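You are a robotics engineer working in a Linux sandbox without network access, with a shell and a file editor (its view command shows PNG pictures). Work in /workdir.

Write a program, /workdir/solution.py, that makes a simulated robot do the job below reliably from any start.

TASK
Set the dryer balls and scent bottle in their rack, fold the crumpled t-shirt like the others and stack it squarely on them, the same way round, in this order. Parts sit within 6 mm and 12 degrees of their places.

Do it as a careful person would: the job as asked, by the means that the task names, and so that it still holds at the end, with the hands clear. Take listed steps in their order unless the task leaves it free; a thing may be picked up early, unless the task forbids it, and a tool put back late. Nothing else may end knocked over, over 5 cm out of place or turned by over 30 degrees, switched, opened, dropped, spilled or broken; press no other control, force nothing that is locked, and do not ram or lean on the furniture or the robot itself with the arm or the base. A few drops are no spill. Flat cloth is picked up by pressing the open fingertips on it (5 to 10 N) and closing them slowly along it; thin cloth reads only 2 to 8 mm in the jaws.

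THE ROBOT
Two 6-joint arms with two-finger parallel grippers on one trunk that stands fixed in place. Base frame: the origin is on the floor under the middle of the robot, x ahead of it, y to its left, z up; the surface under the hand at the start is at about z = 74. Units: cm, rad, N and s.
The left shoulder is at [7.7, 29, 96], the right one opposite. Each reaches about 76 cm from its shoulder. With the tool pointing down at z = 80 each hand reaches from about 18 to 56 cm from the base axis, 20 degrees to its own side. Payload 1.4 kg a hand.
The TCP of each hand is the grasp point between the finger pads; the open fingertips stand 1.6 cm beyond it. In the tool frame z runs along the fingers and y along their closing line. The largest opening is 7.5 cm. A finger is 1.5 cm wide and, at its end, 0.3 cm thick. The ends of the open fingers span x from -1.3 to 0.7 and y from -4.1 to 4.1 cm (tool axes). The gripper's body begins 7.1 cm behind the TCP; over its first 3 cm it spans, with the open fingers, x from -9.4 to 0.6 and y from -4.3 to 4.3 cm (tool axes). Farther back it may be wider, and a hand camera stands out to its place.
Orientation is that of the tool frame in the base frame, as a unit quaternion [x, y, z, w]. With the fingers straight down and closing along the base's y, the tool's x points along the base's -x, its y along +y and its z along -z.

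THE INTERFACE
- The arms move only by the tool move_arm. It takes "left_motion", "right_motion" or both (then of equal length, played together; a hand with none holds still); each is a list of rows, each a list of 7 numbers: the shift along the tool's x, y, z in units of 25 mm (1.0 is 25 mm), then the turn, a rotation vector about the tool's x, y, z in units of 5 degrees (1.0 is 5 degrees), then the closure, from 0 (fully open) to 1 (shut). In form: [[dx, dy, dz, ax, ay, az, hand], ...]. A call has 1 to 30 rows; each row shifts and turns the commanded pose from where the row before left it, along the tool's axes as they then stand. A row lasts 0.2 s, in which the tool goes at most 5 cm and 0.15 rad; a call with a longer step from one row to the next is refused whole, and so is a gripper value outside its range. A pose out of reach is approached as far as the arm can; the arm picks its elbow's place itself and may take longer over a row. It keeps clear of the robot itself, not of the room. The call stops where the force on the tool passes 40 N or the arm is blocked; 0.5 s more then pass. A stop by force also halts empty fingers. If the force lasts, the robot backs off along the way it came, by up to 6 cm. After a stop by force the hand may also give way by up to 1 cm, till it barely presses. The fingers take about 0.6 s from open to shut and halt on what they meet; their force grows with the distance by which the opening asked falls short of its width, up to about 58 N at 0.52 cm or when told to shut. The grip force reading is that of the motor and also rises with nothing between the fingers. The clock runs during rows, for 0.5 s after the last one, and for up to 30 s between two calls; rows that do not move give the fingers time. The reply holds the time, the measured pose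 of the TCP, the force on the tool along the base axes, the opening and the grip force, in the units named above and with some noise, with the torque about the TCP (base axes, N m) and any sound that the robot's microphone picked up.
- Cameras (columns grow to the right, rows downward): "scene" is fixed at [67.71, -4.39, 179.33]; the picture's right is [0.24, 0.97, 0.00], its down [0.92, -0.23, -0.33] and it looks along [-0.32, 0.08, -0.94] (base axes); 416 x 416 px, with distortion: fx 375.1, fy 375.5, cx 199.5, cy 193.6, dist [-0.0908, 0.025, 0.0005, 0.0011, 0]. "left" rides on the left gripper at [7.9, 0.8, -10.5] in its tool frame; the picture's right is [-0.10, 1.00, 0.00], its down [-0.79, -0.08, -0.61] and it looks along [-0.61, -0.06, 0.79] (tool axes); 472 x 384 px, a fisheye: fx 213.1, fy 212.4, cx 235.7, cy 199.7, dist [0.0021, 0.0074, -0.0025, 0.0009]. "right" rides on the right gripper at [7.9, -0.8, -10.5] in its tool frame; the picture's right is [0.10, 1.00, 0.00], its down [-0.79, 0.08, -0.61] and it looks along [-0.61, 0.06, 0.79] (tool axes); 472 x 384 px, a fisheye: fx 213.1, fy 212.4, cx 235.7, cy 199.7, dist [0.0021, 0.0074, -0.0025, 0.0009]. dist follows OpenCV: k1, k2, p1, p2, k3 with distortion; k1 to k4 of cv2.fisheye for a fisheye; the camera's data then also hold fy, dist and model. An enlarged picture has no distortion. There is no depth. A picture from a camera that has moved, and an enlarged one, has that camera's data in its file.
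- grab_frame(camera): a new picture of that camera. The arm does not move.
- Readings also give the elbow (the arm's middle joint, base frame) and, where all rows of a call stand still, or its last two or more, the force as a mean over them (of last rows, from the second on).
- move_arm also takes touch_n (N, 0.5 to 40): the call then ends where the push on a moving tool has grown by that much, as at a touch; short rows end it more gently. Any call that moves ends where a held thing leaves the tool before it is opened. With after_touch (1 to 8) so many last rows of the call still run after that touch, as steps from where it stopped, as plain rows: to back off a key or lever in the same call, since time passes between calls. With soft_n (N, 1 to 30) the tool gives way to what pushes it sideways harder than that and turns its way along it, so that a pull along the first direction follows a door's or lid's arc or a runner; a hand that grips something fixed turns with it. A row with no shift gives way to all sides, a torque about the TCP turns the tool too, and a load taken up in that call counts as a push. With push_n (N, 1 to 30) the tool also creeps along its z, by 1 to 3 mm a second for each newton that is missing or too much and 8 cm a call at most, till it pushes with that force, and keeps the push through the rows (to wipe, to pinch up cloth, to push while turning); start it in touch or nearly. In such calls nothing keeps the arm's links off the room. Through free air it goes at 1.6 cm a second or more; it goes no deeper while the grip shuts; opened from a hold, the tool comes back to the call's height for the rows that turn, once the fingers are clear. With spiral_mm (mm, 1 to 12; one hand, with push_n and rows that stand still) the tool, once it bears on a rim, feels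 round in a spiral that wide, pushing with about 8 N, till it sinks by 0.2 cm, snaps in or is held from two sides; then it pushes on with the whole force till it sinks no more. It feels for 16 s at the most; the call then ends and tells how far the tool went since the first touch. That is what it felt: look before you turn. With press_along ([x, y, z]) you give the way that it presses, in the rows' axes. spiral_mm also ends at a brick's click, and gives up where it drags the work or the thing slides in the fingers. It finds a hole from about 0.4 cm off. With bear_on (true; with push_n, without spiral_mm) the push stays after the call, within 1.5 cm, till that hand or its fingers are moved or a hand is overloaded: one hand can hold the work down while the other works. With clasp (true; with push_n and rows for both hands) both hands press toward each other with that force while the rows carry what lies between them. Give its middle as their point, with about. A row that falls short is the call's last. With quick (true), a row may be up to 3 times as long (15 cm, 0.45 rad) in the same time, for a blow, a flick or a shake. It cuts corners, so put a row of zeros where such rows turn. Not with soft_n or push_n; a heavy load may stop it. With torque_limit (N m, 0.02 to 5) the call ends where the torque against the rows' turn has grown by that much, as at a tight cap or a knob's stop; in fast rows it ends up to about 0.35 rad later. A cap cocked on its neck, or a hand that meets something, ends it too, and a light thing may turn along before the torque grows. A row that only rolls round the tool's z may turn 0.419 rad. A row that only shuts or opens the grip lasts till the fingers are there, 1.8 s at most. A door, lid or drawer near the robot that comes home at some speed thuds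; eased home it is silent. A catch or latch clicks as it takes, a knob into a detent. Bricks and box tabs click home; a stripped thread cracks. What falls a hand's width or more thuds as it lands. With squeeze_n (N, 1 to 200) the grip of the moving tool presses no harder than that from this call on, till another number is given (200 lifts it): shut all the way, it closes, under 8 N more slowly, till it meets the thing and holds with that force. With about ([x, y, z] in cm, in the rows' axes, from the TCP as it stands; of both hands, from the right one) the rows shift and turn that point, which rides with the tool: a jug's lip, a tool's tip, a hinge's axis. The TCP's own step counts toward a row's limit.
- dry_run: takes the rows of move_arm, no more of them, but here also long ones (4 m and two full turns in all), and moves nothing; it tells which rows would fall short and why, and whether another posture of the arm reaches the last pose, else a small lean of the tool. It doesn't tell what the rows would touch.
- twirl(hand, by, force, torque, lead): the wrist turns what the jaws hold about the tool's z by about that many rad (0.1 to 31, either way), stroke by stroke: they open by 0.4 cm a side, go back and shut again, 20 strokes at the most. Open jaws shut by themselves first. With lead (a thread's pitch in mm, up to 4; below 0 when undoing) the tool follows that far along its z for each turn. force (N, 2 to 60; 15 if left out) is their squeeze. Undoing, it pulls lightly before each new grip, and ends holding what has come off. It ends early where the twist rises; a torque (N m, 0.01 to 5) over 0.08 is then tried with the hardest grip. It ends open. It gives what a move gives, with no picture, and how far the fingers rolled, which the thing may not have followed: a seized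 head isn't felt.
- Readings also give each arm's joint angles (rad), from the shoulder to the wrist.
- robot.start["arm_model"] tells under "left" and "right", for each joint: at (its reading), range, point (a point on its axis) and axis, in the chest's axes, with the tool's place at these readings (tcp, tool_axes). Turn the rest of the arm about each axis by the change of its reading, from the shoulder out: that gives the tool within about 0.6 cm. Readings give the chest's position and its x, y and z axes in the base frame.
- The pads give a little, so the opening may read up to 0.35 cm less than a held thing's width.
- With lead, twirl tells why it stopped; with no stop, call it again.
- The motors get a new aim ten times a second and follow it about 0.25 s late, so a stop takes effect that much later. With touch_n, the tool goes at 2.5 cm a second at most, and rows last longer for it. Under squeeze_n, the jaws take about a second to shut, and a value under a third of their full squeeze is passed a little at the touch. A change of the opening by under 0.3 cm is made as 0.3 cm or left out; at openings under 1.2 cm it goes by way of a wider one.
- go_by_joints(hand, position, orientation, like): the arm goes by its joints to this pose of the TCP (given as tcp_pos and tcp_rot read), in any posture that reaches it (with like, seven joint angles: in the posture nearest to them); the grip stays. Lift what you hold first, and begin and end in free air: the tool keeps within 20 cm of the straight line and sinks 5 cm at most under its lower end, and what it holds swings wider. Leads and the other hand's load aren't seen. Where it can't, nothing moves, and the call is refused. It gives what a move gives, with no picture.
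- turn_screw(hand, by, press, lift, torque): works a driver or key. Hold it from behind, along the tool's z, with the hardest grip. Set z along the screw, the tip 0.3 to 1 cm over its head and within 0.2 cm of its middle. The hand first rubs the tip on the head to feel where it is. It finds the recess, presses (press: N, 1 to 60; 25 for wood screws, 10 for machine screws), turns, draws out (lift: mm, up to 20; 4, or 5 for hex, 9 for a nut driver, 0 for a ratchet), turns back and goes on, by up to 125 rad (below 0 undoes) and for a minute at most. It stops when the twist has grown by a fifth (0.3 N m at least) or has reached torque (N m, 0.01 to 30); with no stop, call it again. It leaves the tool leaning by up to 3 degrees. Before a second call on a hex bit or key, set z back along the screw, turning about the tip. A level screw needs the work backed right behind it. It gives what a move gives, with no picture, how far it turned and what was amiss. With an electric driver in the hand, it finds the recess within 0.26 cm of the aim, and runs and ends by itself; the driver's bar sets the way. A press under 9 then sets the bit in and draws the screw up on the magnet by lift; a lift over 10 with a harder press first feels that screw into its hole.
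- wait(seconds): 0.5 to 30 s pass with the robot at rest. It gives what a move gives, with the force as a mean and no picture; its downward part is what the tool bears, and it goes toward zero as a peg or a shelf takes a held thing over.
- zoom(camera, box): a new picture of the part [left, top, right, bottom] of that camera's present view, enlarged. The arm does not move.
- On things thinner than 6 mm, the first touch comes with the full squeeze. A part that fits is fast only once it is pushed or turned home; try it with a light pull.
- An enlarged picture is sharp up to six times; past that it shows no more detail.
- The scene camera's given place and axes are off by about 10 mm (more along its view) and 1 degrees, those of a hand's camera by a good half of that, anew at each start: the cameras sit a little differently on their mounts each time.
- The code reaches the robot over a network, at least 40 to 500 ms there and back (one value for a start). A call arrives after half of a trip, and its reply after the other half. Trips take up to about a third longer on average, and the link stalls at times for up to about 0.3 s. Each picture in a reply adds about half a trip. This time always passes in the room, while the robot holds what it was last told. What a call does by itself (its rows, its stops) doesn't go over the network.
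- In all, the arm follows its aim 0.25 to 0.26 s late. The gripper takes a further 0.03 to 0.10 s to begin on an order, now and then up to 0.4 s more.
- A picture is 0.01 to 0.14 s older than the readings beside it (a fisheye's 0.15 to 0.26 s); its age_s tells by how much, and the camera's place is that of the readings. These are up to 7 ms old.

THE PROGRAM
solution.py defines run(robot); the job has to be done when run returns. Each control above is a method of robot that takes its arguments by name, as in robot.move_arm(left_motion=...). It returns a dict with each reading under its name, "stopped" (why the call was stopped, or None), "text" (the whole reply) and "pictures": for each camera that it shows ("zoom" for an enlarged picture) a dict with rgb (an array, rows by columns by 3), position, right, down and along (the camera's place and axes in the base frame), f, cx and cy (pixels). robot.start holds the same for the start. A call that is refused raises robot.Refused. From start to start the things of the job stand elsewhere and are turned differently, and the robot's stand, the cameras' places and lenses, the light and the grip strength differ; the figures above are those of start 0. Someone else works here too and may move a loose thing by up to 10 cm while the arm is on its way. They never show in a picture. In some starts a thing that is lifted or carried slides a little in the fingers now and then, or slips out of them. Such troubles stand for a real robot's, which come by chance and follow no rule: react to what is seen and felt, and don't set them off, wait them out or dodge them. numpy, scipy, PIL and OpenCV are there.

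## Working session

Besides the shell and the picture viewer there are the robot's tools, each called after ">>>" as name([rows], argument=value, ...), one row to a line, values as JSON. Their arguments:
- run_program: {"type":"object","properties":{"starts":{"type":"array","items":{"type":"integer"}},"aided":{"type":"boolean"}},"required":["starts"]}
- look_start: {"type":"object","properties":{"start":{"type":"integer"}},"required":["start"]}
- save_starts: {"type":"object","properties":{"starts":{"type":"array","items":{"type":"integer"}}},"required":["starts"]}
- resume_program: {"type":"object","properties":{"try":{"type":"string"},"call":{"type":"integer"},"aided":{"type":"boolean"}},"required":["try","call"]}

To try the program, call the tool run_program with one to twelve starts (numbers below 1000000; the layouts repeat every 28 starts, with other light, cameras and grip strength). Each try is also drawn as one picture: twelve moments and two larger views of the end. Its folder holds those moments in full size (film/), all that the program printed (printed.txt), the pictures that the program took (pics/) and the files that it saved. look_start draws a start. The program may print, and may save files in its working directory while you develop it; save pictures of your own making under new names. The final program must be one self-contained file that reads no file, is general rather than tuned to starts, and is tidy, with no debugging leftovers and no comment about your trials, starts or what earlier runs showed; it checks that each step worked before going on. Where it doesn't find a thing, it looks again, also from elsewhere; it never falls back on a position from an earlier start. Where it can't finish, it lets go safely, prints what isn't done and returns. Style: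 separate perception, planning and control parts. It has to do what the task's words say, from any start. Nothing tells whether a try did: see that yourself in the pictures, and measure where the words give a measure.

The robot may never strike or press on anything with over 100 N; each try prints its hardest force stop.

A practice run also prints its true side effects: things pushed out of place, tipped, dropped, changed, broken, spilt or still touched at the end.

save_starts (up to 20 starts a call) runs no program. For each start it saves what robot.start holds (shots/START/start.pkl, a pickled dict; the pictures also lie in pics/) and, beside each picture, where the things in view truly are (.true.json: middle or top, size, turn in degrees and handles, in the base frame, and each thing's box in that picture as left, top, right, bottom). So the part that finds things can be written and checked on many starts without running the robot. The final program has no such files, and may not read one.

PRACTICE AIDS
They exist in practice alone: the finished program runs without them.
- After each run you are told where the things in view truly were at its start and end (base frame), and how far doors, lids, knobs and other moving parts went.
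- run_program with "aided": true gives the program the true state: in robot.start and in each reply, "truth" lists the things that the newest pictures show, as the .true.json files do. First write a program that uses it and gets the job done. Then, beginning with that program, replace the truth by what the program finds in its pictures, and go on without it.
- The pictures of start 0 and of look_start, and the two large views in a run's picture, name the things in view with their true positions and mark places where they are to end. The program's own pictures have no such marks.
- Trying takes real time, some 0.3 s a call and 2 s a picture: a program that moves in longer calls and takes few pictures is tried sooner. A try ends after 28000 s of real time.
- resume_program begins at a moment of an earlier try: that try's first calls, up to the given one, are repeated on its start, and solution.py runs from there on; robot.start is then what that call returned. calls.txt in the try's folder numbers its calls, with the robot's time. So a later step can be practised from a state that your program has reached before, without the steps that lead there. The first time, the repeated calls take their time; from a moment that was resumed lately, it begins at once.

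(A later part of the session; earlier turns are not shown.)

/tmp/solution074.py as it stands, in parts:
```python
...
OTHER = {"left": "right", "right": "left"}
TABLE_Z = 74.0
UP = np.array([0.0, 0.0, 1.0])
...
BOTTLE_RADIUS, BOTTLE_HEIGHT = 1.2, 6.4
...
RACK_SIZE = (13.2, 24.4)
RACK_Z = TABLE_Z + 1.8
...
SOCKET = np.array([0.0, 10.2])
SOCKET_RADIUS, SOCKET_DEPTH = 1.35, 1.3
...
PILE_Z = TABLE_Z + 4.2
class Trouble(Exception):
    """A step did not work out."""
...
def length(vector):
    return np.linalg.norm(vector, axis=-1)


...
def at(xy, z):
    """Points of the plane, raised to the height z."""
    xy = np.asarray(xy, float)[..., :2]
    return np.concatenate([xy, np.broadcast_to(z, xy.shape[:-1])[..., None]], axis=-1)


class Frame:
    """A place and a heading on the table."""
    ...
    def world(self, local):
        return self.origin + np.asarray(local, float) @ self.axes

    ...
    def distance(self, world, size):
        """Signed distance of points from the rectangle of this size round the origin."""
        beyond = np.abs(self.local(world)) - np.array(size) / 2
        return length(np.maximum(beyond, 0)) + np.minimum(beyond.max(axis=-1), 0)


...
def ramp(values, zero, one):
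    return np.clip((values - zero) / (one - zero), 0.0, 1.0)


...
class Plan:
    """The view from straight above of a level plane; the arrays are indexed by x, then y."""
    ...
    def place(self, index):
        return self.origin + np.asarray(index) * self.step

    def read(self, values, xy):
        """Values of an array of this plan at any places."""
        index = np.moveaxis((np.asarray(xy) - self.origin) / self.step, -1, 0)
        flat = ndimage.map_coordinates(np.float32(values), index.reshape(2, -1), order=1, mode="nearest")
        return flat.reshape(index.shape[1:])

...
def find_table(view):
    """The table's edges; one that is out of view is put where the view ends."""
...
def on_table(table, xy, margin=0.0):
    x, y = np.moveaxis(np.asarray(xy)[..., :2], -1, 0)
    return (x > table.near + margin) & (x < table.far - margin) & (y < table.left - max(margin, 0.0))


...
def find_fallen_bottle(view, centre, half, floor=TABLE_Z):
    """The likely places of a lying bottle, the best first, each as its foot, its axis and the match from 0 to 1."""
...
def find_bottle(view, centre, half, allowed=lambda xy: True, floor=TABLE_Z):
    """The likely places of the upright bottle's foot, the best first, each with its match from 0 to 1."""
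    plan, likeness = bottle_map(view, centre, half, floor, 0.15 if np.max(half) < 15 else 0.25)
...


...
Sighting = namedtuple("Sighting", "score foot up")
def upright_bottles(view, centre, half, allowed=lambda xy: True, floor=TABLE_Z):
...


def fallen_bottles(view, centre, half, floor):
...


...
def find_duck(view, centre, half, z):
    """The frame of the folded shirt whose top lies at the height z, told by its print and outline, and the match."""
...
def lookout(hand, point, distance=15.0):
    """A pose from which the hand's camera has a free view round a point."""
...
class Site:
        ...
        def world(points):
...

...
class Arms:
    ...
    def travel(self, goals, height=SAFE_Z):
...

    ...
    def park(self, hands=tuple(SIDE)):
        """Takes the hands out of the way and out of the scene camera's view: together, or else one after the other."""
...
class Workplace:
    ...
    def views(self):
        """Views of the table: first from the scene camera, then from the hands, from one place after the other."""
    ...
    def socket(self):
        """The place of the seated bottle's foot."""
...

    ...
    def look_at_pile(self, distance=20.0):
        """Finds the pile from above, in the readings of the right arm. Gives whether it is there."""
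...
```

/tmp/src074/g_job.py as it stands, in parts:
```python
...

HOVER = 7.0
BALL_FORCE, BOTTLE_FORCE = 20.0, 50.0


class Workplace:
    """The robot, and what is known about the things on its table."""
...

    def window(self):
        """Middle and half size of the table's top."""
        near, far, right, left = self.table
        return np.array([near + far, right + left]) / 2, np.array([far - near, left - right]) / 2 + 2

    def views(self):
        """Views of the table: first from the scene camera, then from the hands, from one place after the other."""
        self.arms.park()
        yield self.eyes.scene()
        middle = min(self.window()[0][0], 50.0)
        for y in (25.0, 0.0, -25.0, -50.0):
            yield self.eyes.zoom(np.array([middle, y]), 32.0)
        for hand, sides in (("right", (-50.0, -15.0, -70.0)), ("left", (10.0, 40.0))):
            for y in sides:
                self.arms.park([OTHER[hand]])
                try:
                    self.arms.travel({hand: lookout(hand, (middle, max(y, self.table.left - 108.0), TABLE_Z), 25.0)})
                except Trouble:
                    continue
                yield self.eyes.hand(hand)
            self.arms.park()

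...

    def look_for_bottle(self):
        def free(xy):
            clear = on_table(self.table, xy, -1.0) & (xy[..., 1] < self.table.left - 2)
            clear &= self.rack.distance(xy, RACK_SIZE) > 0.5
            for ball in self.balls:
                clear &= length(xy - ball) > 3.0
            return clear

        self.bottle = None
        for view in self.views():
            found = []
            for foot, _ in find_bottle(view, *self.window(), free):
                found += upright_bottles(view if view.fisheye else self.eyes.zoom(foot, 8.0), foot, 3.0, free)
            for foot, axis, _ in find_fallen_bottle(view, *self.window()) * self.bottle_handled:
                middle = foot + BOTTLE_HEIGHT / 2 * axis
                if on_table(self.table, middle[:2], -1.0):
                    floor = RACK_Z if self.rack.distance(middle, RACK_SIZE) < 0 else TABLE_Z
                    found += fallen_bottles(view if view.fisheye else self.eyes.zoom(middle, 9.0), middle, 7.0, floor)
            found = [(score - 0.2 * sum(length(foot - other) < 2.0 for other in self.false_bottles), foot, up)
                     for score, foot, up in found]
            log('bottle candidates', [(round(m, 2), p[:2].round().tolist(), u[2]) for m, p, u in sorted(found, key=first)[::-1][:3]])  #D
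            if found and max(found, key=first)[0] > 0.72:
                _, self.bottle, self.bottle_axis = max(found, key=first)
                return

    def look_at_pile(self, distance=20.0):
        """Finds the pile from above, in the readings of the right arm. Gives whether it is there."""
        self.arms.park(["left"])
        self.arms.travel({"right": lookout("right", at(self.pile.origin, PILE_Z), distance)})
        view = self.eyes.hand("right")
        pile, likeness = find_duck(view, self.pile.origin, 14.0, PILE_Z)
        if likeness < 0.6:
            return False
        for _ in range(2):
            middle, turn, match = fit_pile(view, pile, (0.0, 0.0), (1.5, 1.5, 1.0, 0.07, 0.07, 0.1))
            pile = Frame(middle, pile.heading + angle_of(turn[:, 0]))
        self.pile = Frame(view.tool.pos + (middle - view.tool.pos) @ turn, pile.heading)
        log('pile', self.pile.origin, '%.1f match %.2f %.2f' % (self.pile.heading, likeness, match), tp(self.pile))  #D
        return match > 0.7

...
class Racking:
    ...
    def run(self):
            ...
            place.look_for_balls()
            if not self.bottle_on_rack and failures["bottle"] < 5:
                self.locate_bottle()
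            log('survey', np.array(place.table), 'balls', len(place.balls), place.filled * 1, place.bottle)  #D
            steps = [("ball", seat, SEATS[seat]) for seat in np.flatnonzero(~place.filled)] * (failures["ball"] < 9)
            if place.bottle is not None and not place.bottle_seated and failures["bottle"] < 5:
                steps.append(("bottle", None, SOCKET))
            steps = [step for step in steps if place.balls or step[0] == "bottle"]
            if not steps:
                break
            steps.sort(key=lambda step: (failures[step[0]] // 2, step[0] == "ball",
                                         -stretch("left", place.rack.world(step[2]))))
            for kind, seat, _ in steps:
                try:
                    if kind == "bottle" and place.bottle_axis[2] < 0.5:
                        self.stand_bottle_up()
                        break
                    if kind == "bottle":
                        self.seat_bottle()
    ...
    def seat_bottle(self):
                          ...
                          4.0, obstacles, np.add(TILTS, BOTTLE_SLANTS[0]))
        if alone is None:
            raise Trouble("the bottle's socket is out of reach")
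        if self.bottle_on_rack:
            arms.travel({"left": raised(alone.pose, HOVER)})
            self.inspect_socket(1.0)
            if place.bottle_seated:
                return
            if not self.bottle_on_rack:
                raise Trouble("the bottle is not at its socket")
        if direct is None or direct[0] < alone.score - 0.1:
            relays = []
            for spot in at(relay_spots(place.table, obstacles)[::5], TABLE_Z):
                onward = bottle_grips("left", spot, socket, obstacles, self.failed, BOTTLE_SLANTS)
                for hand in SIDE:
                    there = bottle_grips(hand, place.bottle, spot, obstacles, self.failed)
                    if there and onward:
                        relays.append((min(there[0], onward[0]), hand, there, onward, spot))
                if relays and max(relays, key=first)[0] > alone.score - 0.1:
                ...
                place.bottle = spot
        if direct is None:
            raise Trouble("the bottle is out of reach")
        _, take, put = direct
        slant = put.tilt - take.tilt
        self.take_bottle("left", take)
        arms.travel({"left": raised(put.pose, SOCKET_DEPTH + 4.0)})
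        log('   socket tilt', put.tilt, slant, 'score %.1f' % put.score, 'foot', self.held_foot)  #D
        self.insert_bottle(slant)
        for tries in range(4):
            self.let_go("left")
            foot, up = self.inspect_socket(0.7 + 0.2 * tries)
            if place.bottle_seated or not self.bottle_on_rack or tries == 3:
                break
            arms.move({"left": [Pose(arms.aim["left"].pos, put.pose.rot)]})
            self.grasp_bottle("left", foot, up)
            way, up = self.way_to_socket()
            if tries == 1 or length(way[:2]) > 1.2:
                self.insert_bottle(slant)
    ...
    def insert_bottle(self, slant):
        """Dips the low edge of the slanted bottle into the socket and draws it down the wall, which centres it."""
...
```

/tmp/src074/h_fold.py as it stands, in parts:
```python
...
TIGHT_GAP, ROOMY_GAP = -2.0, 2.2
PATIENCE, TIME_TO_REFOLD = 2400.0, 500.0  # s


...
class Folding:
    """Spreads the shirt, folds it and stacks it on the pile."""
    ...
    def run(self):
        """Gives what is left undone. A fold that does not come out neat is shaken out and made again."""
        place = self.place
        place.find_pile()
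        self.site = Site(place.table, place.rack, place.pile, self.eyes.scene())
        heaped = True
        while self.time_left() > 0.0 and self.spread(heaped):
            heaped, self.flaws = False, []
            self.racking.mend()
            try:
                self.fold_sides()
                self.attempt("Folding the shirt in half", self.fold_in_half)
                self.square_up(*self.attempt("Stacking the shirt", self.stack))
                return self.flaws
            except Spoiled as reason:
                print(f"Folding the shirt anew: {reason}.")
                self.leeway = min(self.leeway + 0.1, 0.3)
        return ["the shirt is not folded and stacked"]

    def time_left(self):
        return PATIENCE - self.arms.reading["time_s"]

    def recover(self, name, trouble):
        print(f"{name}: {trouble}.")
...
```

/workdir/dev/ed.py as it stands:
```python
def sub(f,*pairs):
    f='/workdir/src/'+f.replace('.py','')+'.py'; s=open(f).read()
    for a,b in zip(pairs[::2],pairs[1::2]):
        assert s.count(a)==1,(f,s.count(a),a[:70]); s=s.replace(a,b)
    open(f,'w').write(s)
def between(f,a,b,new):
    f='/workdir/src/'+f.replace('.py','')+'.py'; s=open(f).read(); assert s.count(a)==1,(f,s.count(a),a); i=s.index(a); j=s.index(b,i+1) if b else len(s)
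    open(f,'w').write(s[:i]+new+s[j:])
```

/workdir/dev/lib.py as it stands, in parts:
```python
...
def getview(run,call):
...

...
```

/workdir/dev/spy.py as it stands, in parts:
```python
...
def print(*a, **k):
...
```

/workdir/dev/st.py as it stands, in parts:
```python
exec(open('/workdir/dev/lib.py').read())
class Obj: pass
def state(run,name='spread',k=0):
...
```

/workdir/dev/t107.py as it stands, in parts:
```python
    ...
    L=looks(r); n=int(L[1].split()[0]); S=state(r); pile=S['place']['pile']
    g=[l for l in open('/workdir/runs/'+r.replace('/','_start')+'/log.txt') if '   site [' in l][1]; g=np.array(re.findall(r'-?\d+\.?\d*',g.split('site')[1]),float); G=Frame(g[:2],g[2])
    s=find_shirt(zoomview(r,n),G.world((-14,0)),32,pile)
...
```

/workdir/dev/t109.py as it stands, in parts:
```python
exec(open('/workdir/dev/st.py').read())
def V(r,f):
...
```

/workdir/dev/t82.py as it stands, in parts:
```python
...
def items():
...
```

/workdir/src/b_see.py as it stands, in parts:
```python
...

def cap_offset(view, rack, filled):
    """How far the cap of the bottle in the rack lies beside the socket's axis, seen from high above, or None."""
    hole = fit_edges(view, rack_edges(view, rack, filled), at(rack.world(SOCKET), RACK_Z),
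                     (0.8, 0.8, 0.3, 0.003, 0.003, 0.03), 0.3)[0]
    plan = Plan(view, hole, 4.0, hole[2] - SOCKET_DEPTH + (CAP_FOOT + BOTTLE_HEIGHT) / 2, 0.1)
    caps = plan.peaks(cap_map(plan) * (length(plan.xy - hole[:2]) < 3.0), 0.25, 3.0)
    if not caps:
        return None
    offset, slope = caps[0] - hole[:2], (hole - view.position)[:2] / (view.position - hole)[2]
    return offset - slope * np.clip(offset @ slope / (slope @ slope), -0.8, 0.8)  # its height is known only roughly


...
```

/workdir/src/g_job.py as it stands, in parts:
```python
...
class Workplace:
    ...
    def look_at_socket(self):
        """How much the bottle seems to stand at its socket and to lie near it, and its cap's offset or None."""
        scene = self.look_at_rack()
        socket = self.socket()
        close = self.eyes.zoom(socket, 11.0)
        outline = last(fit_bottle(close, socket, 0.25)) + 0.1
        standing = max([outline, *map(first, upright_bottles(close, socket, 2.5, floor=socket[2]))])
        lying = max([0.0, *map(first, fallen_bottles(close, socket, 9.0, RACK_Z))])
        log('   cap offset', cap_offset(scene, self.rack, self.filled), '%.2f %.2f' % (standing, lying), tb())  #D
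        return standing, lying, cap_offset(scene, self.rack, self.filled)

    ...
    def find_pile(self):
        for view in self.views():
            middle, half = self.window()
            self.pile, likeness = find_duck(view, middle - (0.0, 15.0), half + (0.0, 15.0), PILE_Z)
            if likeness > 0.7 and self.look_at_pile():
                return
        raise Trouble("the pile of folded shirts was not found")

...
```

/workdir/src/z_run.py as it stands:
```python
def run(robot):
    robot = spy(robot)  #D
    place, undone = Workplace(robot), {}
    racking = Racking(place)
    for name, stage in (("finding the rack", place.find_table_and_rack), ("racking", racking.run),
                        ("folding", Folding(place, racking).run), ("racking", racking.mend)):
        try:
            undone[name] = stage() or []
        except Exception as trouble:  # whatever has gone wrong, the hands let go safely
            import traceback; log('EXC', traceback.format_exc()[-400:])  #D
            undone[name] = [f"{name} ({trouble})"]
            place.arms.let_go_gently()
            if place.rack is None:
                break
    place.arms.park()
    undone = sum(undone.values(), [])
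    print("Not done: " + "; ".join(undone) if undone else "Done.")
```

View /workdir/view/c.png

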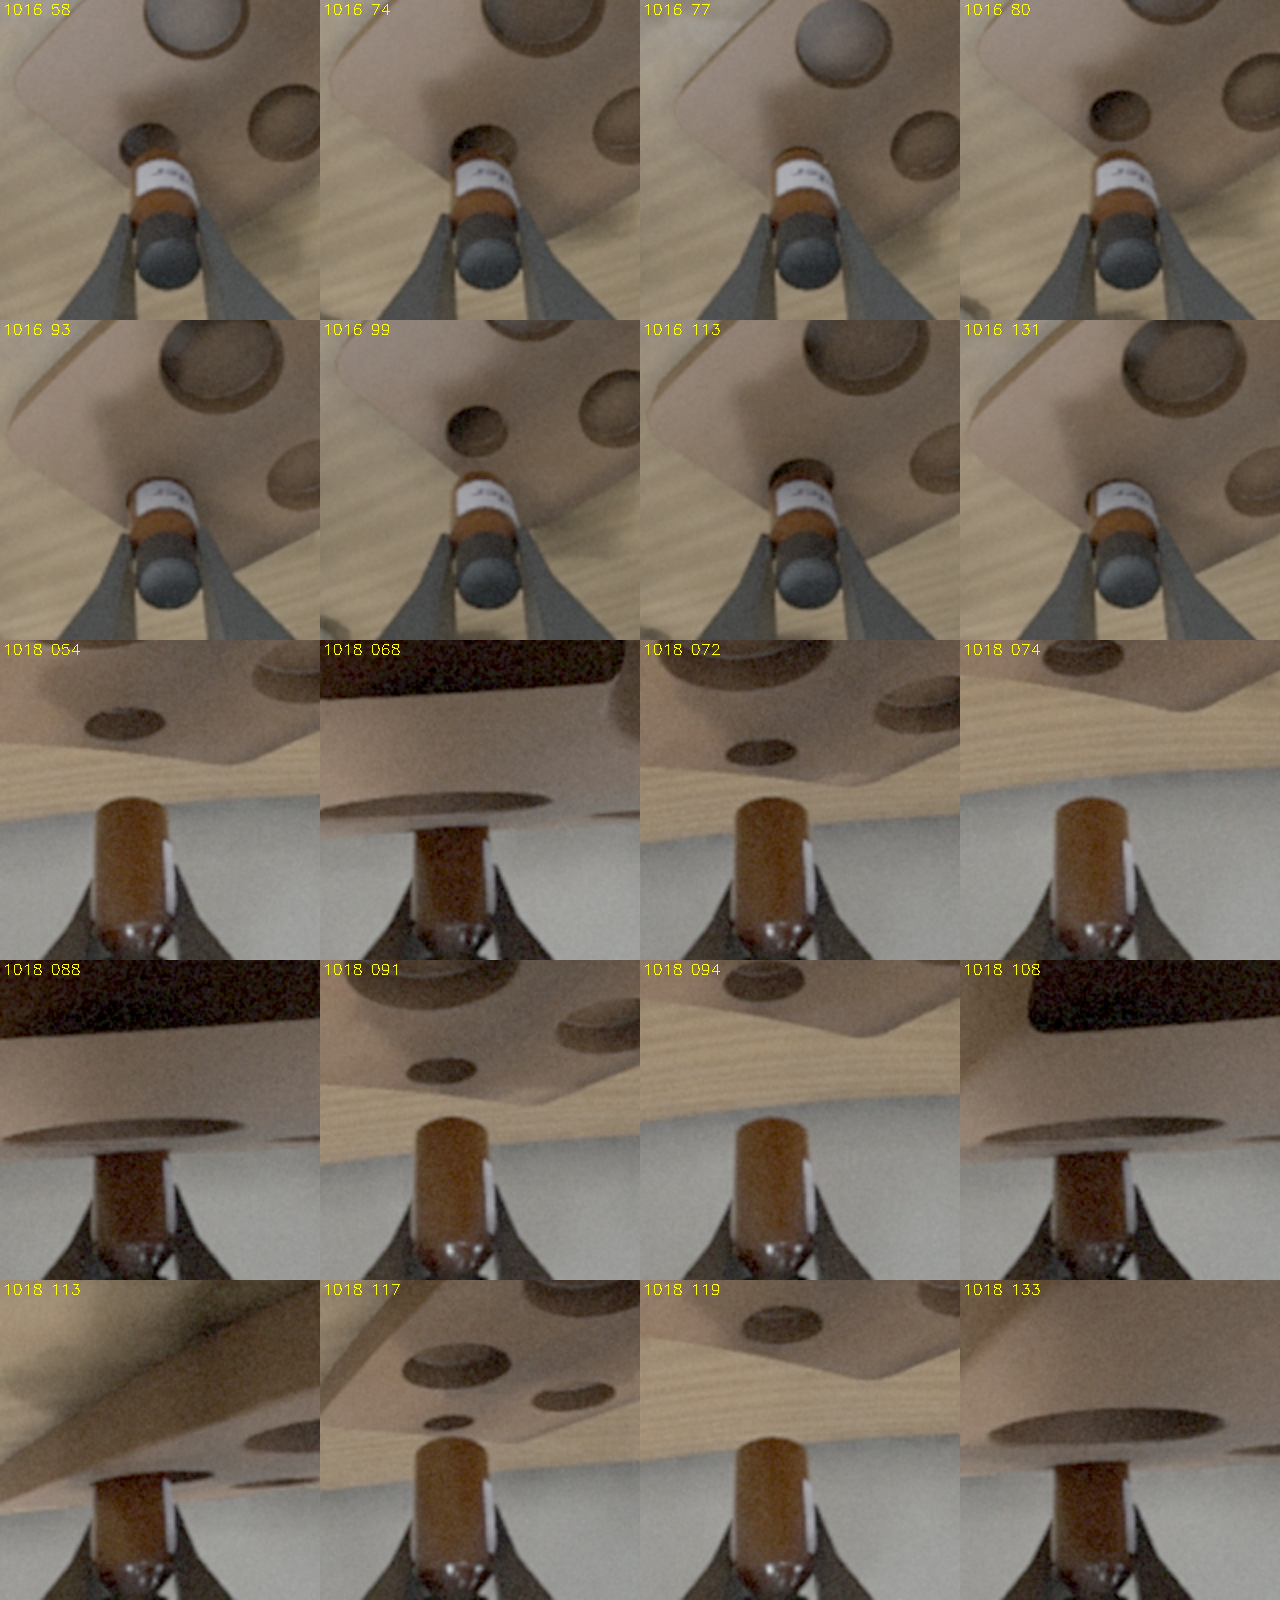

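```bash
cd /workdir; export OMP_NUM_THREADS=1 OPENBLAS_NUM_THREADS=1; python - <<'EOF'
import sys; sys.path.insert(0,'/workdir/dev')
from ed import *
sub('b_see','''def cap_offset(view, rack, filled):''','''def cap_shows(view, socket):
    """How surely a cap shows near the socket, from 0 to 1. The empty socket is as round and dark, but less grey."""
    plan = Plan(view, socket, 4.0, RACK_Z, 0.1)
    distances = length(plan.xy - socket[:2])
    around = np.abs(distances - 2.2) < 0.3
    dark = (distances < 3.0) & (plan.light < np.median(plan.light[around]) + 0.3)
    greyness = np.median(plan.warm[around]) - np.percentile(plan.warm[dark], 5)
    log('   greyness %.2f' % greyness)  #D
    return ramp(greyness, 0.26, 0.32)


def cap_offset(view, rack, filled):''')
sub('g_job','''floor=socket[2]))])
''','''floor=socket[2]))])
        standing *= cap_shows(close, socket)
''')
sub('g_job','''            if likeness > 0.7 and self.look_at_pile():''','''            if likeness > 0.38 and self.look_at_pile():''')
EOF
cat > dev/t111.py <<'EOF'
exec(open('/workdir/dev/st.py').read())
import os
out=[]
log=lambda *a: out.append(a[0].split()[-1])
for d in sorted(glob.glob('/workdir/runs/07[12]_start*')+glob.glob('/workdir/runs/06[1-9]_start*')):
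    r=os.path.basename(d).replace('_start','/')
    try:
        L=[l for l in open(d+'/log.txt') if 'cap offset' in l]
        if not L: continue
        rack=state(r)['place']['rack']; s=at(rack.world(SOCKET),RACK_Z-SOCKET_DEPTH); out.clear()
        V=views(r); zs=[k for k in sorted(V) if V[k][1]['tool'] is None]
        res=[]
        for l in L[-2:]:
            cap_shows(getview(r,int(l.split()[0])),s)
        cap_shows(getview(r,zs[2]),s)
        print(r,'seated',out[:-1],'empty',out[-1],flush=True)
    except Exception as e: pass
EOF
timeout 30 python -u dev/t111.py 2>&1 | tail -50
```

```text
061/25 seated ['0.18', '0.17'] empty 0.07
061/27 seated ['0.49', '0.49'] empty 0.28
061/5 seated ['0.37', '0.34'] empty 0.22
061/8 seated ['0.42', '0.42'] empty 0.24
062/1 seated ['0.33', '0.33'] empty 0.19
062/11 seated ['0.39', '0.38'] empty 0.22
062/12 seated ['0.46', '0.45'] empty 0.23
062/14 seated ['0.42', '0.42'] empty 0.16
062/17 seated ['0.48', '0.48'] empty 0.09
062/19 seated ['0.45', '0.39'] empty 0.22
062/23 seated ['0.44', '0.44'] empty 0.15
062/25 seated ['0.19', '0.19'] empty 0.08
062/26 seated ['0.42', '0.42'] empty 0.18
062/27 seated ['0.48', '0.48'] empty 0.28
062/4 seated ['0.07', '0.07'] empty 0.05
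062/6 seated ['0.31', '0.29'] empty 0.13
063/32 seated ['0.15', '0.15'] empty 0.14
063/33 seated ['0.45', '0.45'] empty 0.22
063/34 seated ['0.32', '0.32'] empty 0.21
063/39 seated ['0.44', '0.44'] empty 0.23
063/41 seated ['0.37', '0.38'] empty 0.20
063/42 seated ['0.42', '0.43'] empty 0.15
063/45 seated ['0.36', '0.37'] empty 0.14
063/47 seated ['0.38', '0.38'] empty 0.20
063/52 seated ['0.44', '0.40'] empty 0.18
063/53 seated ['0.13', '0.13'] empty 0.05
063/57 seated ['0.40', '0.40'] empty 0.20
071/116 seated ['0.01', '0.01'] empty 0.09
071/147 seated ['0.44', '0.44'] empty 0.18
071/159 seated ['0.37', '0.38'] empty 0.23
071/164 seated ['0.25', '0.24'] empty 0.19
071/169 seated ['0.49', '0.49'] empty 0.14
071/174 seated ['0.34', '0.30'] empty 0.20
071/188 seated ['0.45', '0.45'] empty 0.22
071/195 seated ['0.53', '0.53'] empty 0.20
071/204 seated ['0.33', '0.34'] empty 0.22
071/234 seated ['0.48', '0.48'] empty 0.16
071/36 seated ['0.29', '0.29'] empty 0.19
072/1000 seated ['0.29', '0.30'] empty 0.23
072/1001 seated ['0.40', '0.40'] empty 0.18
072/1002 seated ['0.39', '0.39'] empty 0.20
072/1003 seated ['0.42', '0.42'] empty 0.15
072/1004 seated ['0.44', '0.44'] empty 0.14
072/1005 seated ['0.49', '0.49'] empty 0.15
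072/1006 seated ['0.42', '0.42'] empty 0.19
072/1007 seated ['0.39', '0.43'] empty 0.11
072/1008 seated ['0.41'] empty 0.12
072/1009 seated ['0.49', '0.50'] empty 0.21
072/1010 seated ['0.38', '0.38'] empty 0.06
072/1011 seated ['0.39', '0.39'] empty 0.22
```

```bash
cd /workdir; export OMP_NUM_THREADS=1 OPENBLAS_NUM_THREADS=1; python - <<'EOF'
import sys; sys.path.insert(0,'/workdir/dev')
from ed import *
sub('b_see','''    """How surely a cap shows near the socket, from 0 to 1. The empty socket is as round and dark, but less grey."""''','''    """Whether a cap plainly shows near the socket. The empty socket is as round and dark, but less grey."""''')
sub('b_see','''    greyness = np.median(plan.warm[around]) - np.percentile(plan.warm[dark], 5)
    log('   greyness %.2f' % greyness)  #D
    return ramp(greyness, 0.26, 0.32)
''','''    return np.median(plan.warm[around]) - np.percentile(plan.warm[dark], 5) > 0.3
''')
sub('g_job','''        standing *= cap_shows(close, socket)
''','''        if not cap_shows(close, socket):
            score, foot, _ = self.best_bottle(self.eyes.scene())
            elsewhere = score > 0.8 and length((foot - socket)[:2]) > 9.0
            standing = 0.0 if elsewhere else standing - self.distrust(socket)
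''')
s=open('/workdir/src/g_job.py').read()
a=s.index('    def look_for_bottle(self):'); b=s.index('    def look_at_pile(self')
s=s[:a]+'''    def distrust(self, foot):
        """How much it counts against a sighting of the bottle that a close look did not find it there."""
        return 0.2 * sum(length(foot - other) < 2.0 for other in self.false_bottles)

    def best_bottle(self, view):
        """The likeliest sighting of the bottle, standing on the table or lying anywhere."""
        def free(xy):
            clear = on_table(self.table, xy, -1.0) & (xy[..., 1] < self.table.left - 2)
            clear &= self.rack.distance(xy, RACK_SIZE) > 0.5
            for ball in self.balls:
                clear &= length(xy - ball) > 3.0
            return clear

        found = []
        for foot, _ in find_bottle(view, *self.window(), free):
            found += upright_bottles(view if view.fisheye else self.eyes.zoom(foot, 8.0), foot, 3.0, free)
        for foot, axis, _ in find_fallen_bottle(view, *self.window()) * self.bottle_handled:
            middle = foot + BOTTLE_HEIGHT / 2 * axis
            if on_table(self.table, middle[:2], -1.0):
                floor = RACK_Z if self.rack.distance(middle, RACK_SIZE) < 0 else TABLE_Z
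                found += fallen_bottles(view if view.fisheye else self.eyes.zoom(middle, 9.0), middle, 7.0, floor)
        found = [Sighting(score - self.distrust(foot), foot, up) for score, foot, up in found]
        log('bottle candidates', [(round(m, 2), p[:2].round().tolist(), u[2]) for m, p, u in sorted(found, key=first)[::-1][:3]])  #D
        return max(found, key=first, default=Sighting(0.0, None, UP))

    def look_for_bottle(self):
        self.bottle = None
        for view in self.views():
            score, foot, up = self.best_bottle(view)
            if score > 0.72:
                self.bottle, self.bottle_axis = foot, up
                return

'''+s[b:]
open('/workdir/src/g_job.py','w').write(s)
sub('g_job','''            if not self.bottle_on_rack:
                raise Trouble("the bottle is not at its socket")''','''            if not self.bottle_on_rack:
                place.false_bottles.append(socket)
                raise Trouble("the bottle is not at its socket")''')
sub('g_job','''        self.insert_bottle(slant)
        for tries in range(4):''','''        self.insert_bottle(slant)
        place.false_bottles = [foot for foot in place.false_bottles if length(foot - socket) > 4.0]
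        for tries in range(4):''')
sub('g_job','''        for hand, sides in (("right", (-50.0, -15.0, -70.0)), ("left", (10.0, 40.0))):
            for y in sides:
                self.arms.park([OTHER[hand]])
                try:
                    self.arms.travel({hand: lookout(hand, (middle, max(y, self.table.left - 108.0), TABLE_Z), 25.0)})
''','''        for hand, spots in LOOKOUTS.items():
            for x, y in spots:
                spot = (middle + x, max(y, self.table.left - 108.0), TABLE_Z)
                self.arms.park([OTHER[hand]])
                try:
                    self.arms.travel({hand: lookout(hand, spot, 25.0)})
''')
sub('g_job','''HOVER = 7.0
''','''HOVER = 7.0
PATIENCE, TIME_TO_REFOLD = 780.0, 500.0  # s
LOOKOUTS = {"right": ((0.0, -50.0), (0.0, -15.0), (0.0, -70.0), (-10.0, -60.0)), "left": ((0.0, 10.0), (0.0, 40.0))}
''')
sub('g_job','''    def window(self):''','''    def time_left(self):
        return PATIENCE - self.arms.reading["time_s"]

    def window(self):''')
sub('g_job','''            if not steps:
                break
''','''            if not steps or place.time_left() < 0.0:
                break
''')
sub('h_fold','''PATIENCE, TIME_TO_REFOLD = 2400.0, 500.0  # s
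''','')
sub('h_fold','''    def time_left(self):
        return PATIENCE - self.arms.reading["time_s"]

''','')
s=open('/workdir/src/h_fold.py').read().replace('self.time_left()','self.place.time_left()').replace('while self.place.time_left()','while place.time_left()').replace('if faults and (self.place.time_left()','if faults and (place.time_left()'); open('/workdir/src/h_fold.py','w').write(s)
sub('z_run','''                        ("folding", Folding(place, racking).run), ("racking", racking.mend)):''','''                        ("racking", racking.mend), ("folding", Folding(place, racking).run),
                        ("racking", racking.mend)):''')
EOF
cat > dev/t112.py <<'EOF'
__name__='x'
exec(open('/workdir/dev/t109.py').read())
import os
class E:
    def __init__(s,v): s.v=v
    def scene(s): return s.v
    def zoom(s,c,h): return s.z if getattr(s,'z',None) is not None and 0 else s.v
for r,f,rk in (('1016','160_scene',(33.7,25.8,-167)),('1016','260_scene',(33.7,25.8,-167)),('1016','262_zoom',(33.7,25.8,-167)),('1018',None,(53.1,27.3,-131)),('1017','172_scene',(48.5,32.4,97)),('1012','L',(31.3,40.1,32)),('1014','L',(36.2,18.9,175)),('1019','L',(61,17.3,-113))):
    fs=sorted((os.path.basename(g)[:-4] for g in glob.glob('/workdir/runs/074_start'+r+'/pics/*_scene.png')),key=lambda f:int(f.split('_')[0]))
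    f=fs[-1] if f=='L' else f or [g for g in fs if int(g.split('_')[0])>140][0]
    v,_=V(r,f); p=Workplace.__new__(Workplace); p.table=find_table(V(r,fs[1])[0]); p.rack=Frame(np.array(rk[:2]),rk[2]); p.balls=[]; p.false_bottles=[]; p.bottle_handled=True; p.eyes=E(v)
    t=time.time(); print(r,f,p.best_bottle(v),'%.1f s'%(time.time()-t),flush=True)
    if r=='1017':
        m,h=p.window(); print('  duck',find_duck(v,m-(0,15),h+(0,15),PILE_Z)[1], lookout('right',(min(m[0],50)-10,max(-60,p.table.left-108),TABLE_Z),25.).pos)
EOF
(timeout 40 python -u dev/t112.py 2>&1 | tail -12) & (timeout 60 python dev/mock.py 2>&1| tail -2 | cut -c1-200); wait; cat runs/07[12]_*/log.txt runs/06*/log.txt | grep 'bottle candidates' | python -c "
import sys,re,numpy as np
R=[[float(x) for x in re.findall(r'\((?:np.float\d+\()?(-?\d\.\d+)\)?, \[',l)] for l in sys.stdin]
print(len(R),'top',np.percentile([r[0] for r in R if r],[5,10,25,50]),'second',np.percentile([r[1] for r in R if len(r)>1],[50,90,97,100]))"; for d in runs/074_*; do echo $d $(stat -c %y $d/calls.txt | cut -c12-19) $(stat -c %y $d/pics/$(ls -t $d/pics | head -1) | cut -c12-19); done
```

```text
139 139.0 over [0. 3.] 1.0 
['the shirt does not lie square on the pile'] 19.85496211051941
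1016 160_scene Sighting(score=0.9920083352548615, foot=array([34.38, -7.53, 74.  ]), up=array([0., 0., 1.])) 5.2 s
1016 260_scene Sighting(score=1.0176951008636432, foot=array([34.72, -5.93, 75.2 ]), up=array([0.98, 0.17, 0.  ])) 5.9 s
1016 262_zoom Sighting(score=1.18347625351039, foot=array([34.47, -5.93, 75.2 ]), up=array([0.98, 0.17, 0.  ])) 5.5 s
1018 145_scene Sighting(score=1.0637904920090857, foot=array([35.62, 16.6 , 74.  ]), up=array([0., 0., 1.])) 4.3 s
1017 172_scene Sighting(score=0.6766501196380064, foot=array([39.34, 26.74, 77.  ]), up=array([-0.34,  0.94,  0.  ])) 3.6 s
  duck 0.5955804 [ 34.63 -56.9   99.17]
1012 386_scene Sighting(score=0.40757183200631775, foot=array([ 62.98, -36.92,  74.  ]), up=array([0., 0., 1.])) 4.1 s
1014 370_scene Sighting(score=0.6526808260468893, foot=array([32.65, 39.07, 75.2 ]), up=array([-0.98,  0.17,  0.  ])) 3.4 s
1019 418_scene Sighting(score=0.4428234973667814, foot=array([ 54.38, -19.62,  74.  ]), up=array([0., 0., 1.])) 3.3 s
176 top [0.5475 0.575  0.7075 0.945 ] second [0.64 0.85 0.97 1.23]
runs/074_start1012 00:00:00 00:00:00
runs/074_start1013 00:00:00 00:00:00
runs/074_start1014 00:00:00 00:00:00
runs/074_start1015 00:00:00 00:00:00
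runs/074_start1016 00:00:00 00:00:00
runs/074_start1017 00:00:00 00:00:00
runs/074_start1018 00:00:00 00:00:00
runs/074_start1019 00:00:00 00:00:00
runs/074_start1020 00:00:00 00:00:00
runs/074_start1021 00:00:00 00:00:00
```

```bash
cd /workdir; sed -i 's/^PATIENCE, TIME_TO_REFOLD = 780.0/PATIENCE, TIME_TO_REFOLD = 850.0/' src/g_job.py; cat src/*.py | grep -v '#D$' > solution.py; python -m py_compile solution.py && echo compiled; grep -nE '(^|[^.])\b(log|mark|keep|spy|ts|te)\(' solution.py; awk 'length>120' solution.py | wc -l; grep -n "PATIENCE\|time_left" solution.py; python - <<'EOF'
import ast,collections,re,builtins
s=open('/workdir/solution.py').read(); t=ast.parse(s)
words=collections.Counter(re.findall(r'[A-Za-z_]\w*',s))
defs=set()
for n in ast.walk(t):
    if isinstance(n,(ast.FunctionDef,ast.ClassDef)): defs.add(n.name)
    if isinstance(n,ast.Name) and isinstance(n.ctx,ast.Store): defs.add(n.id)
    if isinstance(n,ast.arg): defs.add(n.arg)
    if isinstance(n,ast.alias): defs.add((n.asname or n.name).split('.')[0])
    if isinstance(n,ast.ExceptHandler) and n.name: defs.add(n.name)
print('unused',[d for d in defs if words[d]==1])
print('undefined',{n.id for n in ast.walk(t) if isinstance(n,ast.Name) and n.id not in defs and not hasattr(builtins,n.id)})
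EOF
diff /tmp/solution074.py solution.py | grep -c '^[<>]'
```

```text
compiled
0
1939:PATIENCE, TIME_TO_REFOLD = 850.0, 500.0  # s
1955:    def time_left(self):
1956:        return PATIENCE - self.arms.reading["time_s"]
2167:            if not steps or place.time_left() < 0.0:
2759:        while place.time_left() > 0.0 and self.spread(heaped):
2814:                if self.place.time_left() < 0.0:
3066:        if faults and (place.time_left() > TIME_TO_REFOLD or max(excesses.values()) > 1.0):
3102:        if self.place.time_left() > TIME_TO_REFOLD and self.take_off_pile(shift, size):
unused []
undefined set()
80
```

>>> run_program(starts=[1022,1023,1024,1044,1045,1046])

```text
start 1022: the program ran to its end; ended at 885 s after 475 calls; force stops 0; side effects: none; picture: runs/075_start1022/film.png
truly, at the start (base frame, cm): wooden ball rack middle [55.9, 34.9, 74.9], turned 93.0 degrees; wool dryer ball middle [47.6, 3.8, 76.6], turned -4.0 degrees; wool dryer ball middle [67.3, 3.5, 76.6], turned -174.0 degrees; wool dryer ball middle [53.1, 21.6, 76.6], turned 3.0 degrees; wool dryer ball middle [41.5, 20.0, 76.6], turned 33.0 degrees; wool dryer ball middle [43.3, -5.8, 76.6], turned 35.0 degrees; wool dryer ball middle [35.1, -21.6, 76.6], turned -111.0 degrees; scent bottle middle [42.5, -15.3, 77.2], turned 22.0 degrees; teal t-shirt middle [57.2, -14.0, 76.2], its own corners (two of the hem, then the upper outer ends) [[52.1, -16.3, 74.3], [57.6, -13.4, 74.2], [60.4, -20.2, 74.1], [52.8, -2.5, 74.1]], the middle of its top edge [61.7, -10.5, 74.2], 22% lying open
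truly, at the end (base frame, cm): wooden ball rack middle [55.9, 34.9, 74.9], turned 93.0 degrees; wool dryer ball middle [57.7, 38.3, 77.5], turned 48.0 degrees; wool dryer ball middle [54.8, -12.0, 76.5], turned -177.0 degrees; wool dryer ball middle [64.5, 32.0, 77.5], turned -12.0 degrees; wool dryer ball middle [64.1, 38.6, 77.5], turned 64.0 degrees; wool dryer ball middle [57.9, 31.8, 77.5], turned 53.0 degrees; wool dryer ball middle [51.2, 38.0, 77.5], turned -38.0 degrees; scent bottle middle [45.9, 34.5, 77.7], turned 97.0 degrees; teal t-shirt middle [59.1, -42.8, 79.4], its own corners (two of the hem, then the upper outer ends) [[70.0, -34.9, 79.1], [67.3, -51.6, 78.9], [57.3, -40.7, 78.7], [61.0, -37.6, 78.6]], the middle of its top edge [70.0, -44.9, 78.6], 29% lying open; folded teal t-shirt middle [60.0, -42.9, 77.1], turned -93.0 degrees; folded teal t-shirt middle [59.8, -42.9, 75.0], turned -95.0 degrees; wooden tray middle [50.0, 73.0, 75.1], turned -90.0 degrees
Racking a ball: no ball is in reach.
Racking a ball: no ball is in reach.
Racking a ball: no ball is in reach.
Racking a ball: no ball is in reach.
Racking a ball: no ball is in reach.
Racking a ball: no ball is in reach.
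Racking a ball: no ball is in reach.
Racking a ball: no ball is in reach.
Racking a ball: no ball is in reach.
Racking a ball: no ball is in reach.
Racking a ball: no ball is in reach.
Racking a ball: no ball is in reach.
Racking a ball: no ball is in reach.
Racking a ball: no ball is in reach.
Racking a ball: no ball is in reach.
Racking a ball: no ball is in reach.
Racking a ball: no ball is in reach.
Racking a ball: no ball is in reach.
Not done: 1 of the balls not in the rack; the shirt is not folded neatly (not square); the shirt does not lie square on the pile

start 1023: the program ran to its end; ended at 894 s after 466 calls; force stops 1, the hardest at 40 N; side effects: none; picture: runs/075_start1023/film.png
truly, at the start (base frame, cm): wooden ball rack middle [42.0, 21.7, 74.9], turned -8.0 degrees; wool dryer ball middle [34.2, 4.0, 76.6], turned 97.0 degrees; wool dryer ball middle [54.2, 2.9, 76.6], turned -102.0 degrees; wool dryer ball middle [60.0, 21.0, 76.6], turned 82.0 degrees; wool dryer ball middle [44.4, -2.8, 76.6], turned 130.0 degrees; wool dryer ball middle [39.9, -18.4, 76.6], turned 4.0 degrees; wool dryer ball middle [41.3, -28.2, 76.6], turned -90.0 degrees; scent bottle middle [38.0, -37.7, 77.2], turned -171.0 degrees; teal t-shirt middle [57.2, -19.0, 76.2], its own corners (two of the hem, then the upper outer ends) [[52.1, -21.4, 74.3], [57.6, -18.4, 74.2], [60.4, -25.2, 74.1], [52.8, -7.5, 74.1]], the middle of its top edge [61.7, -15.5, 74.2], 22% lying open
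truly, at the end (base frame, cm): wooden ball rack middle [41.4, 21.7, 74.9], turned -5.0 degrees; wool dryer ball middle [43.9, 13.0, 77.5], turned 125.0 degrees; wool dryer ball middle [37.4, 13.5, 77.5], turned -76.0 degrees; wool dryer ball middle [45.0, 25.9, 77.5], turned 1.0 degrees; wool dryer ball middle [44.5, 19.5, 77.5], turned 81.0 degrees; wool dryer ball middle [38.4, 26.5, 77.5], turned 52.0 degrees; wool dryer ball middle [37.9, 20.0, 77.5], turned 26.0 degrees; scent bottle middle [42.3, 31.7, 77.7], turned -68.0 degrees; teal t-shirt middle [63.2, -14.1, 74.9], its own corners (two of the hem, then the upper outer ends) [[45.7, 1.1, 75.1], [47.0, -22.4, 74.1], [61.2, -23.0, 75.9], [72.1, 5.2, 76.5]], the middle of its top edge [71.6, -19.2, 75.7], 69% lying open; folded teal t-shirt middle [57.7, -56.7, 77.1], turned -101.0 degrees; folded teal t-shirt middle [57.5, -56.8, 75.0], turned -103.0 degrees; wooden tray middle [50.0, 68.0, 75.1], turned -90.0 degrees
Racking a ball: the ball is not where it was.
Folding the shirt in half: the left hand holds no cloth.
Folding the shirt anew: it does not lie stretched out.
Not done: the shirt is not folded and stacked

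start 1024: the program ran to its end; ended at 572 s after 366 calls; force stops 2, the hardest at 40 N; side effects: none; picture: runs/075_start1024/film.png
truly, at the start (base frame, cm): wooden ball rack middle [57.4, 24.6, 74.9], turned 143.0 degrees; wool dryer ball middle [35.6, 13.0, 76.6], turned -27.0 degrees; wool dryer ball middle [45.4, 3.7, 76.6], turned -10.0 degrees; wool dryer ball middle [54.1, 0.6, 76.6], turned 0.0 degrees; wool dryer ball middle [40.2, -9.1, 76.6], turned 179.0 degrees; wool dryer ball middle [37.9, -19.6, 76.6], turned -74.0 degrees; wool dryer ball middle [39.7, -34.5, 76.6], turned 126.0 degrees; scent bottle middle [58.3, -32.7, 77.2], turned 75.0 degrees; teal t-shirt middle [60.5, -19.5, 76.2], its own corners (two of the hem, then the upper outer ends) [[55.2, -21.3, 74.3], [60.9, -18.9, 74.2], [63.1, -26.0, 74.1], [57.3, -7.6, 74.2]], the middle of its top edge [65.4, -16.4, 74.2], 22% lying open; wooden tray middle [50.0, 68.0, 75.1], turned -90.0 degrees
truly, at the end (base frame, cm): wooden ball rack middle [57.4, 24.6, 74.9], turned 143.0 degrees; wool dryer ball middle [65.1, 29.3, 77.5], turned -16.0 degrees; wool dryer ball middle [61.2, 24.2, 77.5], turned 58.0 degrees; wool dryer ball middle [57.2, 19.0, 77.5], turned 67.0 degrees; wool dryer ball middle [59.8, 33.4, 77.6], turned -144.0 degrees; wool dryer ball middle [55.9, 28.2, 77.5], turned -57.0 degrees; wool dryer ball middle [52.1, 22.9, 77.5], turned -59.0 degrees; scent bottle middle [51.8, 16.3, 77.8], turned -143.0 degrees; teal t-shirt middle [55.5, -57.6, 79.8], its own corners (two of the hem, then the upper outer ends) [[60.9, -56.0, 79.6], [63.0, -60.8, 79.9], [51.2, -63.6, 79.5], [58.1, -53.1, 79.0]], the middle of its top edge [66.9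, -58.3, 78.6], 22% lying open; folded teal t-shirt middle [56.2, -57.4, 77.1], turned -80.0 degrees; folded teal t-shirt middle [56.1, -56.4, 75.0], turned -82.0 degrees; wooden tray middle [50.0, 68.0, 75.1], turned -90.0 degrees
Not done: the shirt is not folded neatly (size)

start 1044: the program ran to its end; ended at 597 s after 346 calls; force stops 0; side effects: none; picture: runs/075_start1044/film.png
truly, at the start (base frame, cm): wooden ball rack middle [34.3, 25.5, 74.9], turned -165.0 degrees; wool dryer ball middle [35.6, 1.8, 76.6], turned -75.0 degrees; wool dryer ball middle [54.7, 6.5, 76.6], turned 162.0 degrees; wool dryer ball middle [46.2, -3.1, 76.6], turned 81.0 degrees; wool dryer ball middle [27.3, 2.6, 76.6], turned -173.0 degrees; wool dryer ball middle [29.0, -35.9, 76.6], turned -86.0 degrees; wool dryer ball middle [27.7, -14.9, 76.6], turned 154.0 degrees; scent bottle middle [32.9, -22.7, 77.2], turned 109.0 degrees; teal t-shirt middle [47.2, -19.0, 76.2], its own corners (two of the hem, then the upper outer ends) [[42.1, -21.4, 74.3], [47.6, -18.4, 74.2], [50.4, -25.2, 74.1], [42.8, -7.5, 74.1]], the middle of its top edge [51.7, -15.5, 74.2], 22% lying open; folded teal t-shirt middle [48.2, -46.9, 77.1], turned -84.0 degrees; folded teal t-shirt middle [48.3, -46.2, 75.0], turned -86.0 degrees
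truly, at the end (base frame, cm): wooden ball rack middle [34.3, 25.5, 74.9], turned -165.0 degrees; wool dryer ball middle [38.7, 22.0, 77.5], turned -7.0 degrees; wool dryer ball middle [32.4, 20.3, 77.5], turned -133.0 degrees; wool dryer ball middle [30.6, 26.6, 77.5], turned -141.0 degrees; wool dryer ball middle [37.0, 28.3, 77.5], turned -173.0 degrees; wool dryer ball middle [28.9, 32.8, 77.5], turned -19.0 degrees; wool dryer ball middle [35.3, 34.5, 77.5], turned 158.0 degrees; scent bottle middle [36.9, 15.9, 77.7], turned 168.0 degrees; teal t-shirt middle [47.6, -47.2, 79.5], its own corners (two of the hem, then the upper outer ends) [[55.3, -46.7, 78.8], [53.6, -49.4, 79.6], [51.5, -50.1, 80.1], [45.8, -49.0, 79.6]], the middle of its top edge [59.2, -47.4, 78.3], 27% lying open; folded teal t-shirt middle [48.2, -46.9, 77.1], turned -84.0 degrees; folded teal t-shirt middle [48.3, -46.2, 75.0], turned -86.0 degrees
Done.

start 1045: the program ran to its end; ended at 613 s after 437 calls; force stops 2, the hardest at 40 N; side effects: none; picture: runs/075_start1045/film.png
truly, at the start (base frame, cm): wooden ball rack middle [48.6, 32.5, 74.9], turned 97.0 degrees; wool dryer ball middle [20.7, 21.4, 76.6], turned -18.0 degrees; wool dryer ball middle [44.3, 19.1, 76.6], turned 96.0 degrees; wool dryer ball middle [44.3, 9.4, 76.6], turned -158.0 degrees; wool dryer ball middle [32.7, 13.1, 76.6], turned -149.0 degrees; wool dryer ball middle [25.0, -1.1, 76.6], turned -71.0 degrees; wool dryer ball middle [28.9, -16.1, 76.6], turned -179.0 degrees; scent bottle middle [35.7, -23.2, 77.2], turned 116.0 degrees; teal t-shirt middle [45.9, -11.8, 76.2], its own corners (two of the hem, then the upper outer ends) [[40.5, -13.1, 74.3], [46.4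, -11.4, 74.2], [47.8, -18.6, 74.1], [43.9, 0.3, 74.2]], the middle of its top edge [51.1, -9.3, 74.2], 22% lying open; folded teal t-shirt middle [36.6, -42.1, 77.1], turned -94.0 degrees; folded teal t-shirt middle [36.4, -42.2, 75.0], turned -97.0 degrees
truly, at the end (base frame, cm): wooden ball rack middle [45.5, 32.1, 74.9], turned 97.0 degrees; wool dryer ball middle [40.6, 34.8, 77.5], turned -32.0 degrees; wool dryer ball middle [54.3, 29.8, 77.5], turned 112.0 degrees; wool dryer ball middle [47.9, 29.1, 77.6], turned -151.0 degrees; wool dryer ball middle [53.5, 36.3, 77.5], turned -21.0 degrees; wool dryer ball middle [41.4, 28.4, 77.5], turned 7.0 degrees; wool dryer ball middle [47.0, 35.6, 77.5], turned -107.0 degrees; scent bottle middle [35.5, 30.8, 77.7], turned -166.0 degrees; teal t-shirt middle [34.8, -42.9, 79.5], its own corners (two of the hem, then the upper outer ends) [[42.8, -43.6, 79.5], [43.1, -45.8, 79.6], [32.1, -51.0, 79.8], [37.0, -48.8, 80.0]], the middle of its top edge [45.6, -43.8, 78.3], 24% lying open; folded teal t-shirt middle [36.5, -42.1, 77.1], turned -94.0 degrees; folded teal t-shirt middle [36.4, -42.2, 75.0], turned -97.0 degrees; wooden tray middle [35.0, 78.0, 75.1], turned -90.0 degrees
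Racking a ball: the ball is not where it was.
Done.

start 1046: the program ran to its end; ended at 534 s after 368 calls; force stops 0; side effects: none; picture: runs/075_start1046/film.png
truly, at the start (base frame, cm): wooden ball rack middle [58.4, 26.0, 74.9], turned -123.0 degrees; wool dryer ball middle [38.9, 26.8, 76.6], turned 129.0 degrees; wool dryer ball middle [47.7, 6.2, 76.6], turned -158.0 degrees; wool dryer ball middle [58.7, 4.8, 76.6], turned 151.0 degrees; wool dryer ball middle [32.0, 4.4, 76.6], turned -41.0 degrees; wool dryer ball middle [32.6, -3.8, 76.6], turned -2.0 degrees; wool dryer ball middle [32.5, -12.6, 76.6], turned 67.0 degrees; scent bottle middle [35.3, -26.3, 77.2], turned -19.0 degrees; teal t-shirt middle [52.2, -14.0, 76.2], its own corners (two of the hem, then the upper outer ends) [[47.1, -16.4, 74.3], [52.6, -13.4, 74.2], [55.4, -20.2, 74.1], [47.8, -2.5, 74.1]], the middle of its top edge [56.7, -10.5, 74.2], 22% lying open
truly, at the end (base frame, cm): wooden ball rack middle [55.6, 26.6, 74.9], turned -127.0 degrees; wool dryer ball middle [61.1, 26.5, 77.5], turned 83.0 degrees; wool dryer ball middle [52.0, 25.1, 77.5], turned -162.0 degrees; wool dryer ball middle [46.8, 29.0, 77.5], turned 143.0 degrees; wool dryer ball middle [55.9, 30.4, 77.6], turned -32.0 degrees; wool dryer ball middle [57.1, 21.2, 77.5], turned 87.0 degrees; wool dryer ball middle [50.9, 34.3, 77.5], turned 96.0 degrees; scent bottle middle [63.7, 20.5, 77.7], turned 88.0 degrees; teal t-shirt middle [46.8, -51.1, 79.5], its own corners (two of the hem, then the upper outer ends) [[55.2, -47.8, 79.0], [51.1, -49.9, 80.0], [47.3, -56.6, 79.4], [49.5, -54.2, 80.5]], the middle of its top edge [58.3, -48.0, 78.3], 26% lying open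; folded teal t-shirt middle [49.8, -51.6, 77.1], turned -71.0 degrees; folded teal t-shirt middle [49.6, -51.0, 75.0], turned -74.0 degrees; wooden tray middle [45.0, 73.0, 75.1], turned -90.0 degrees
Done.
```

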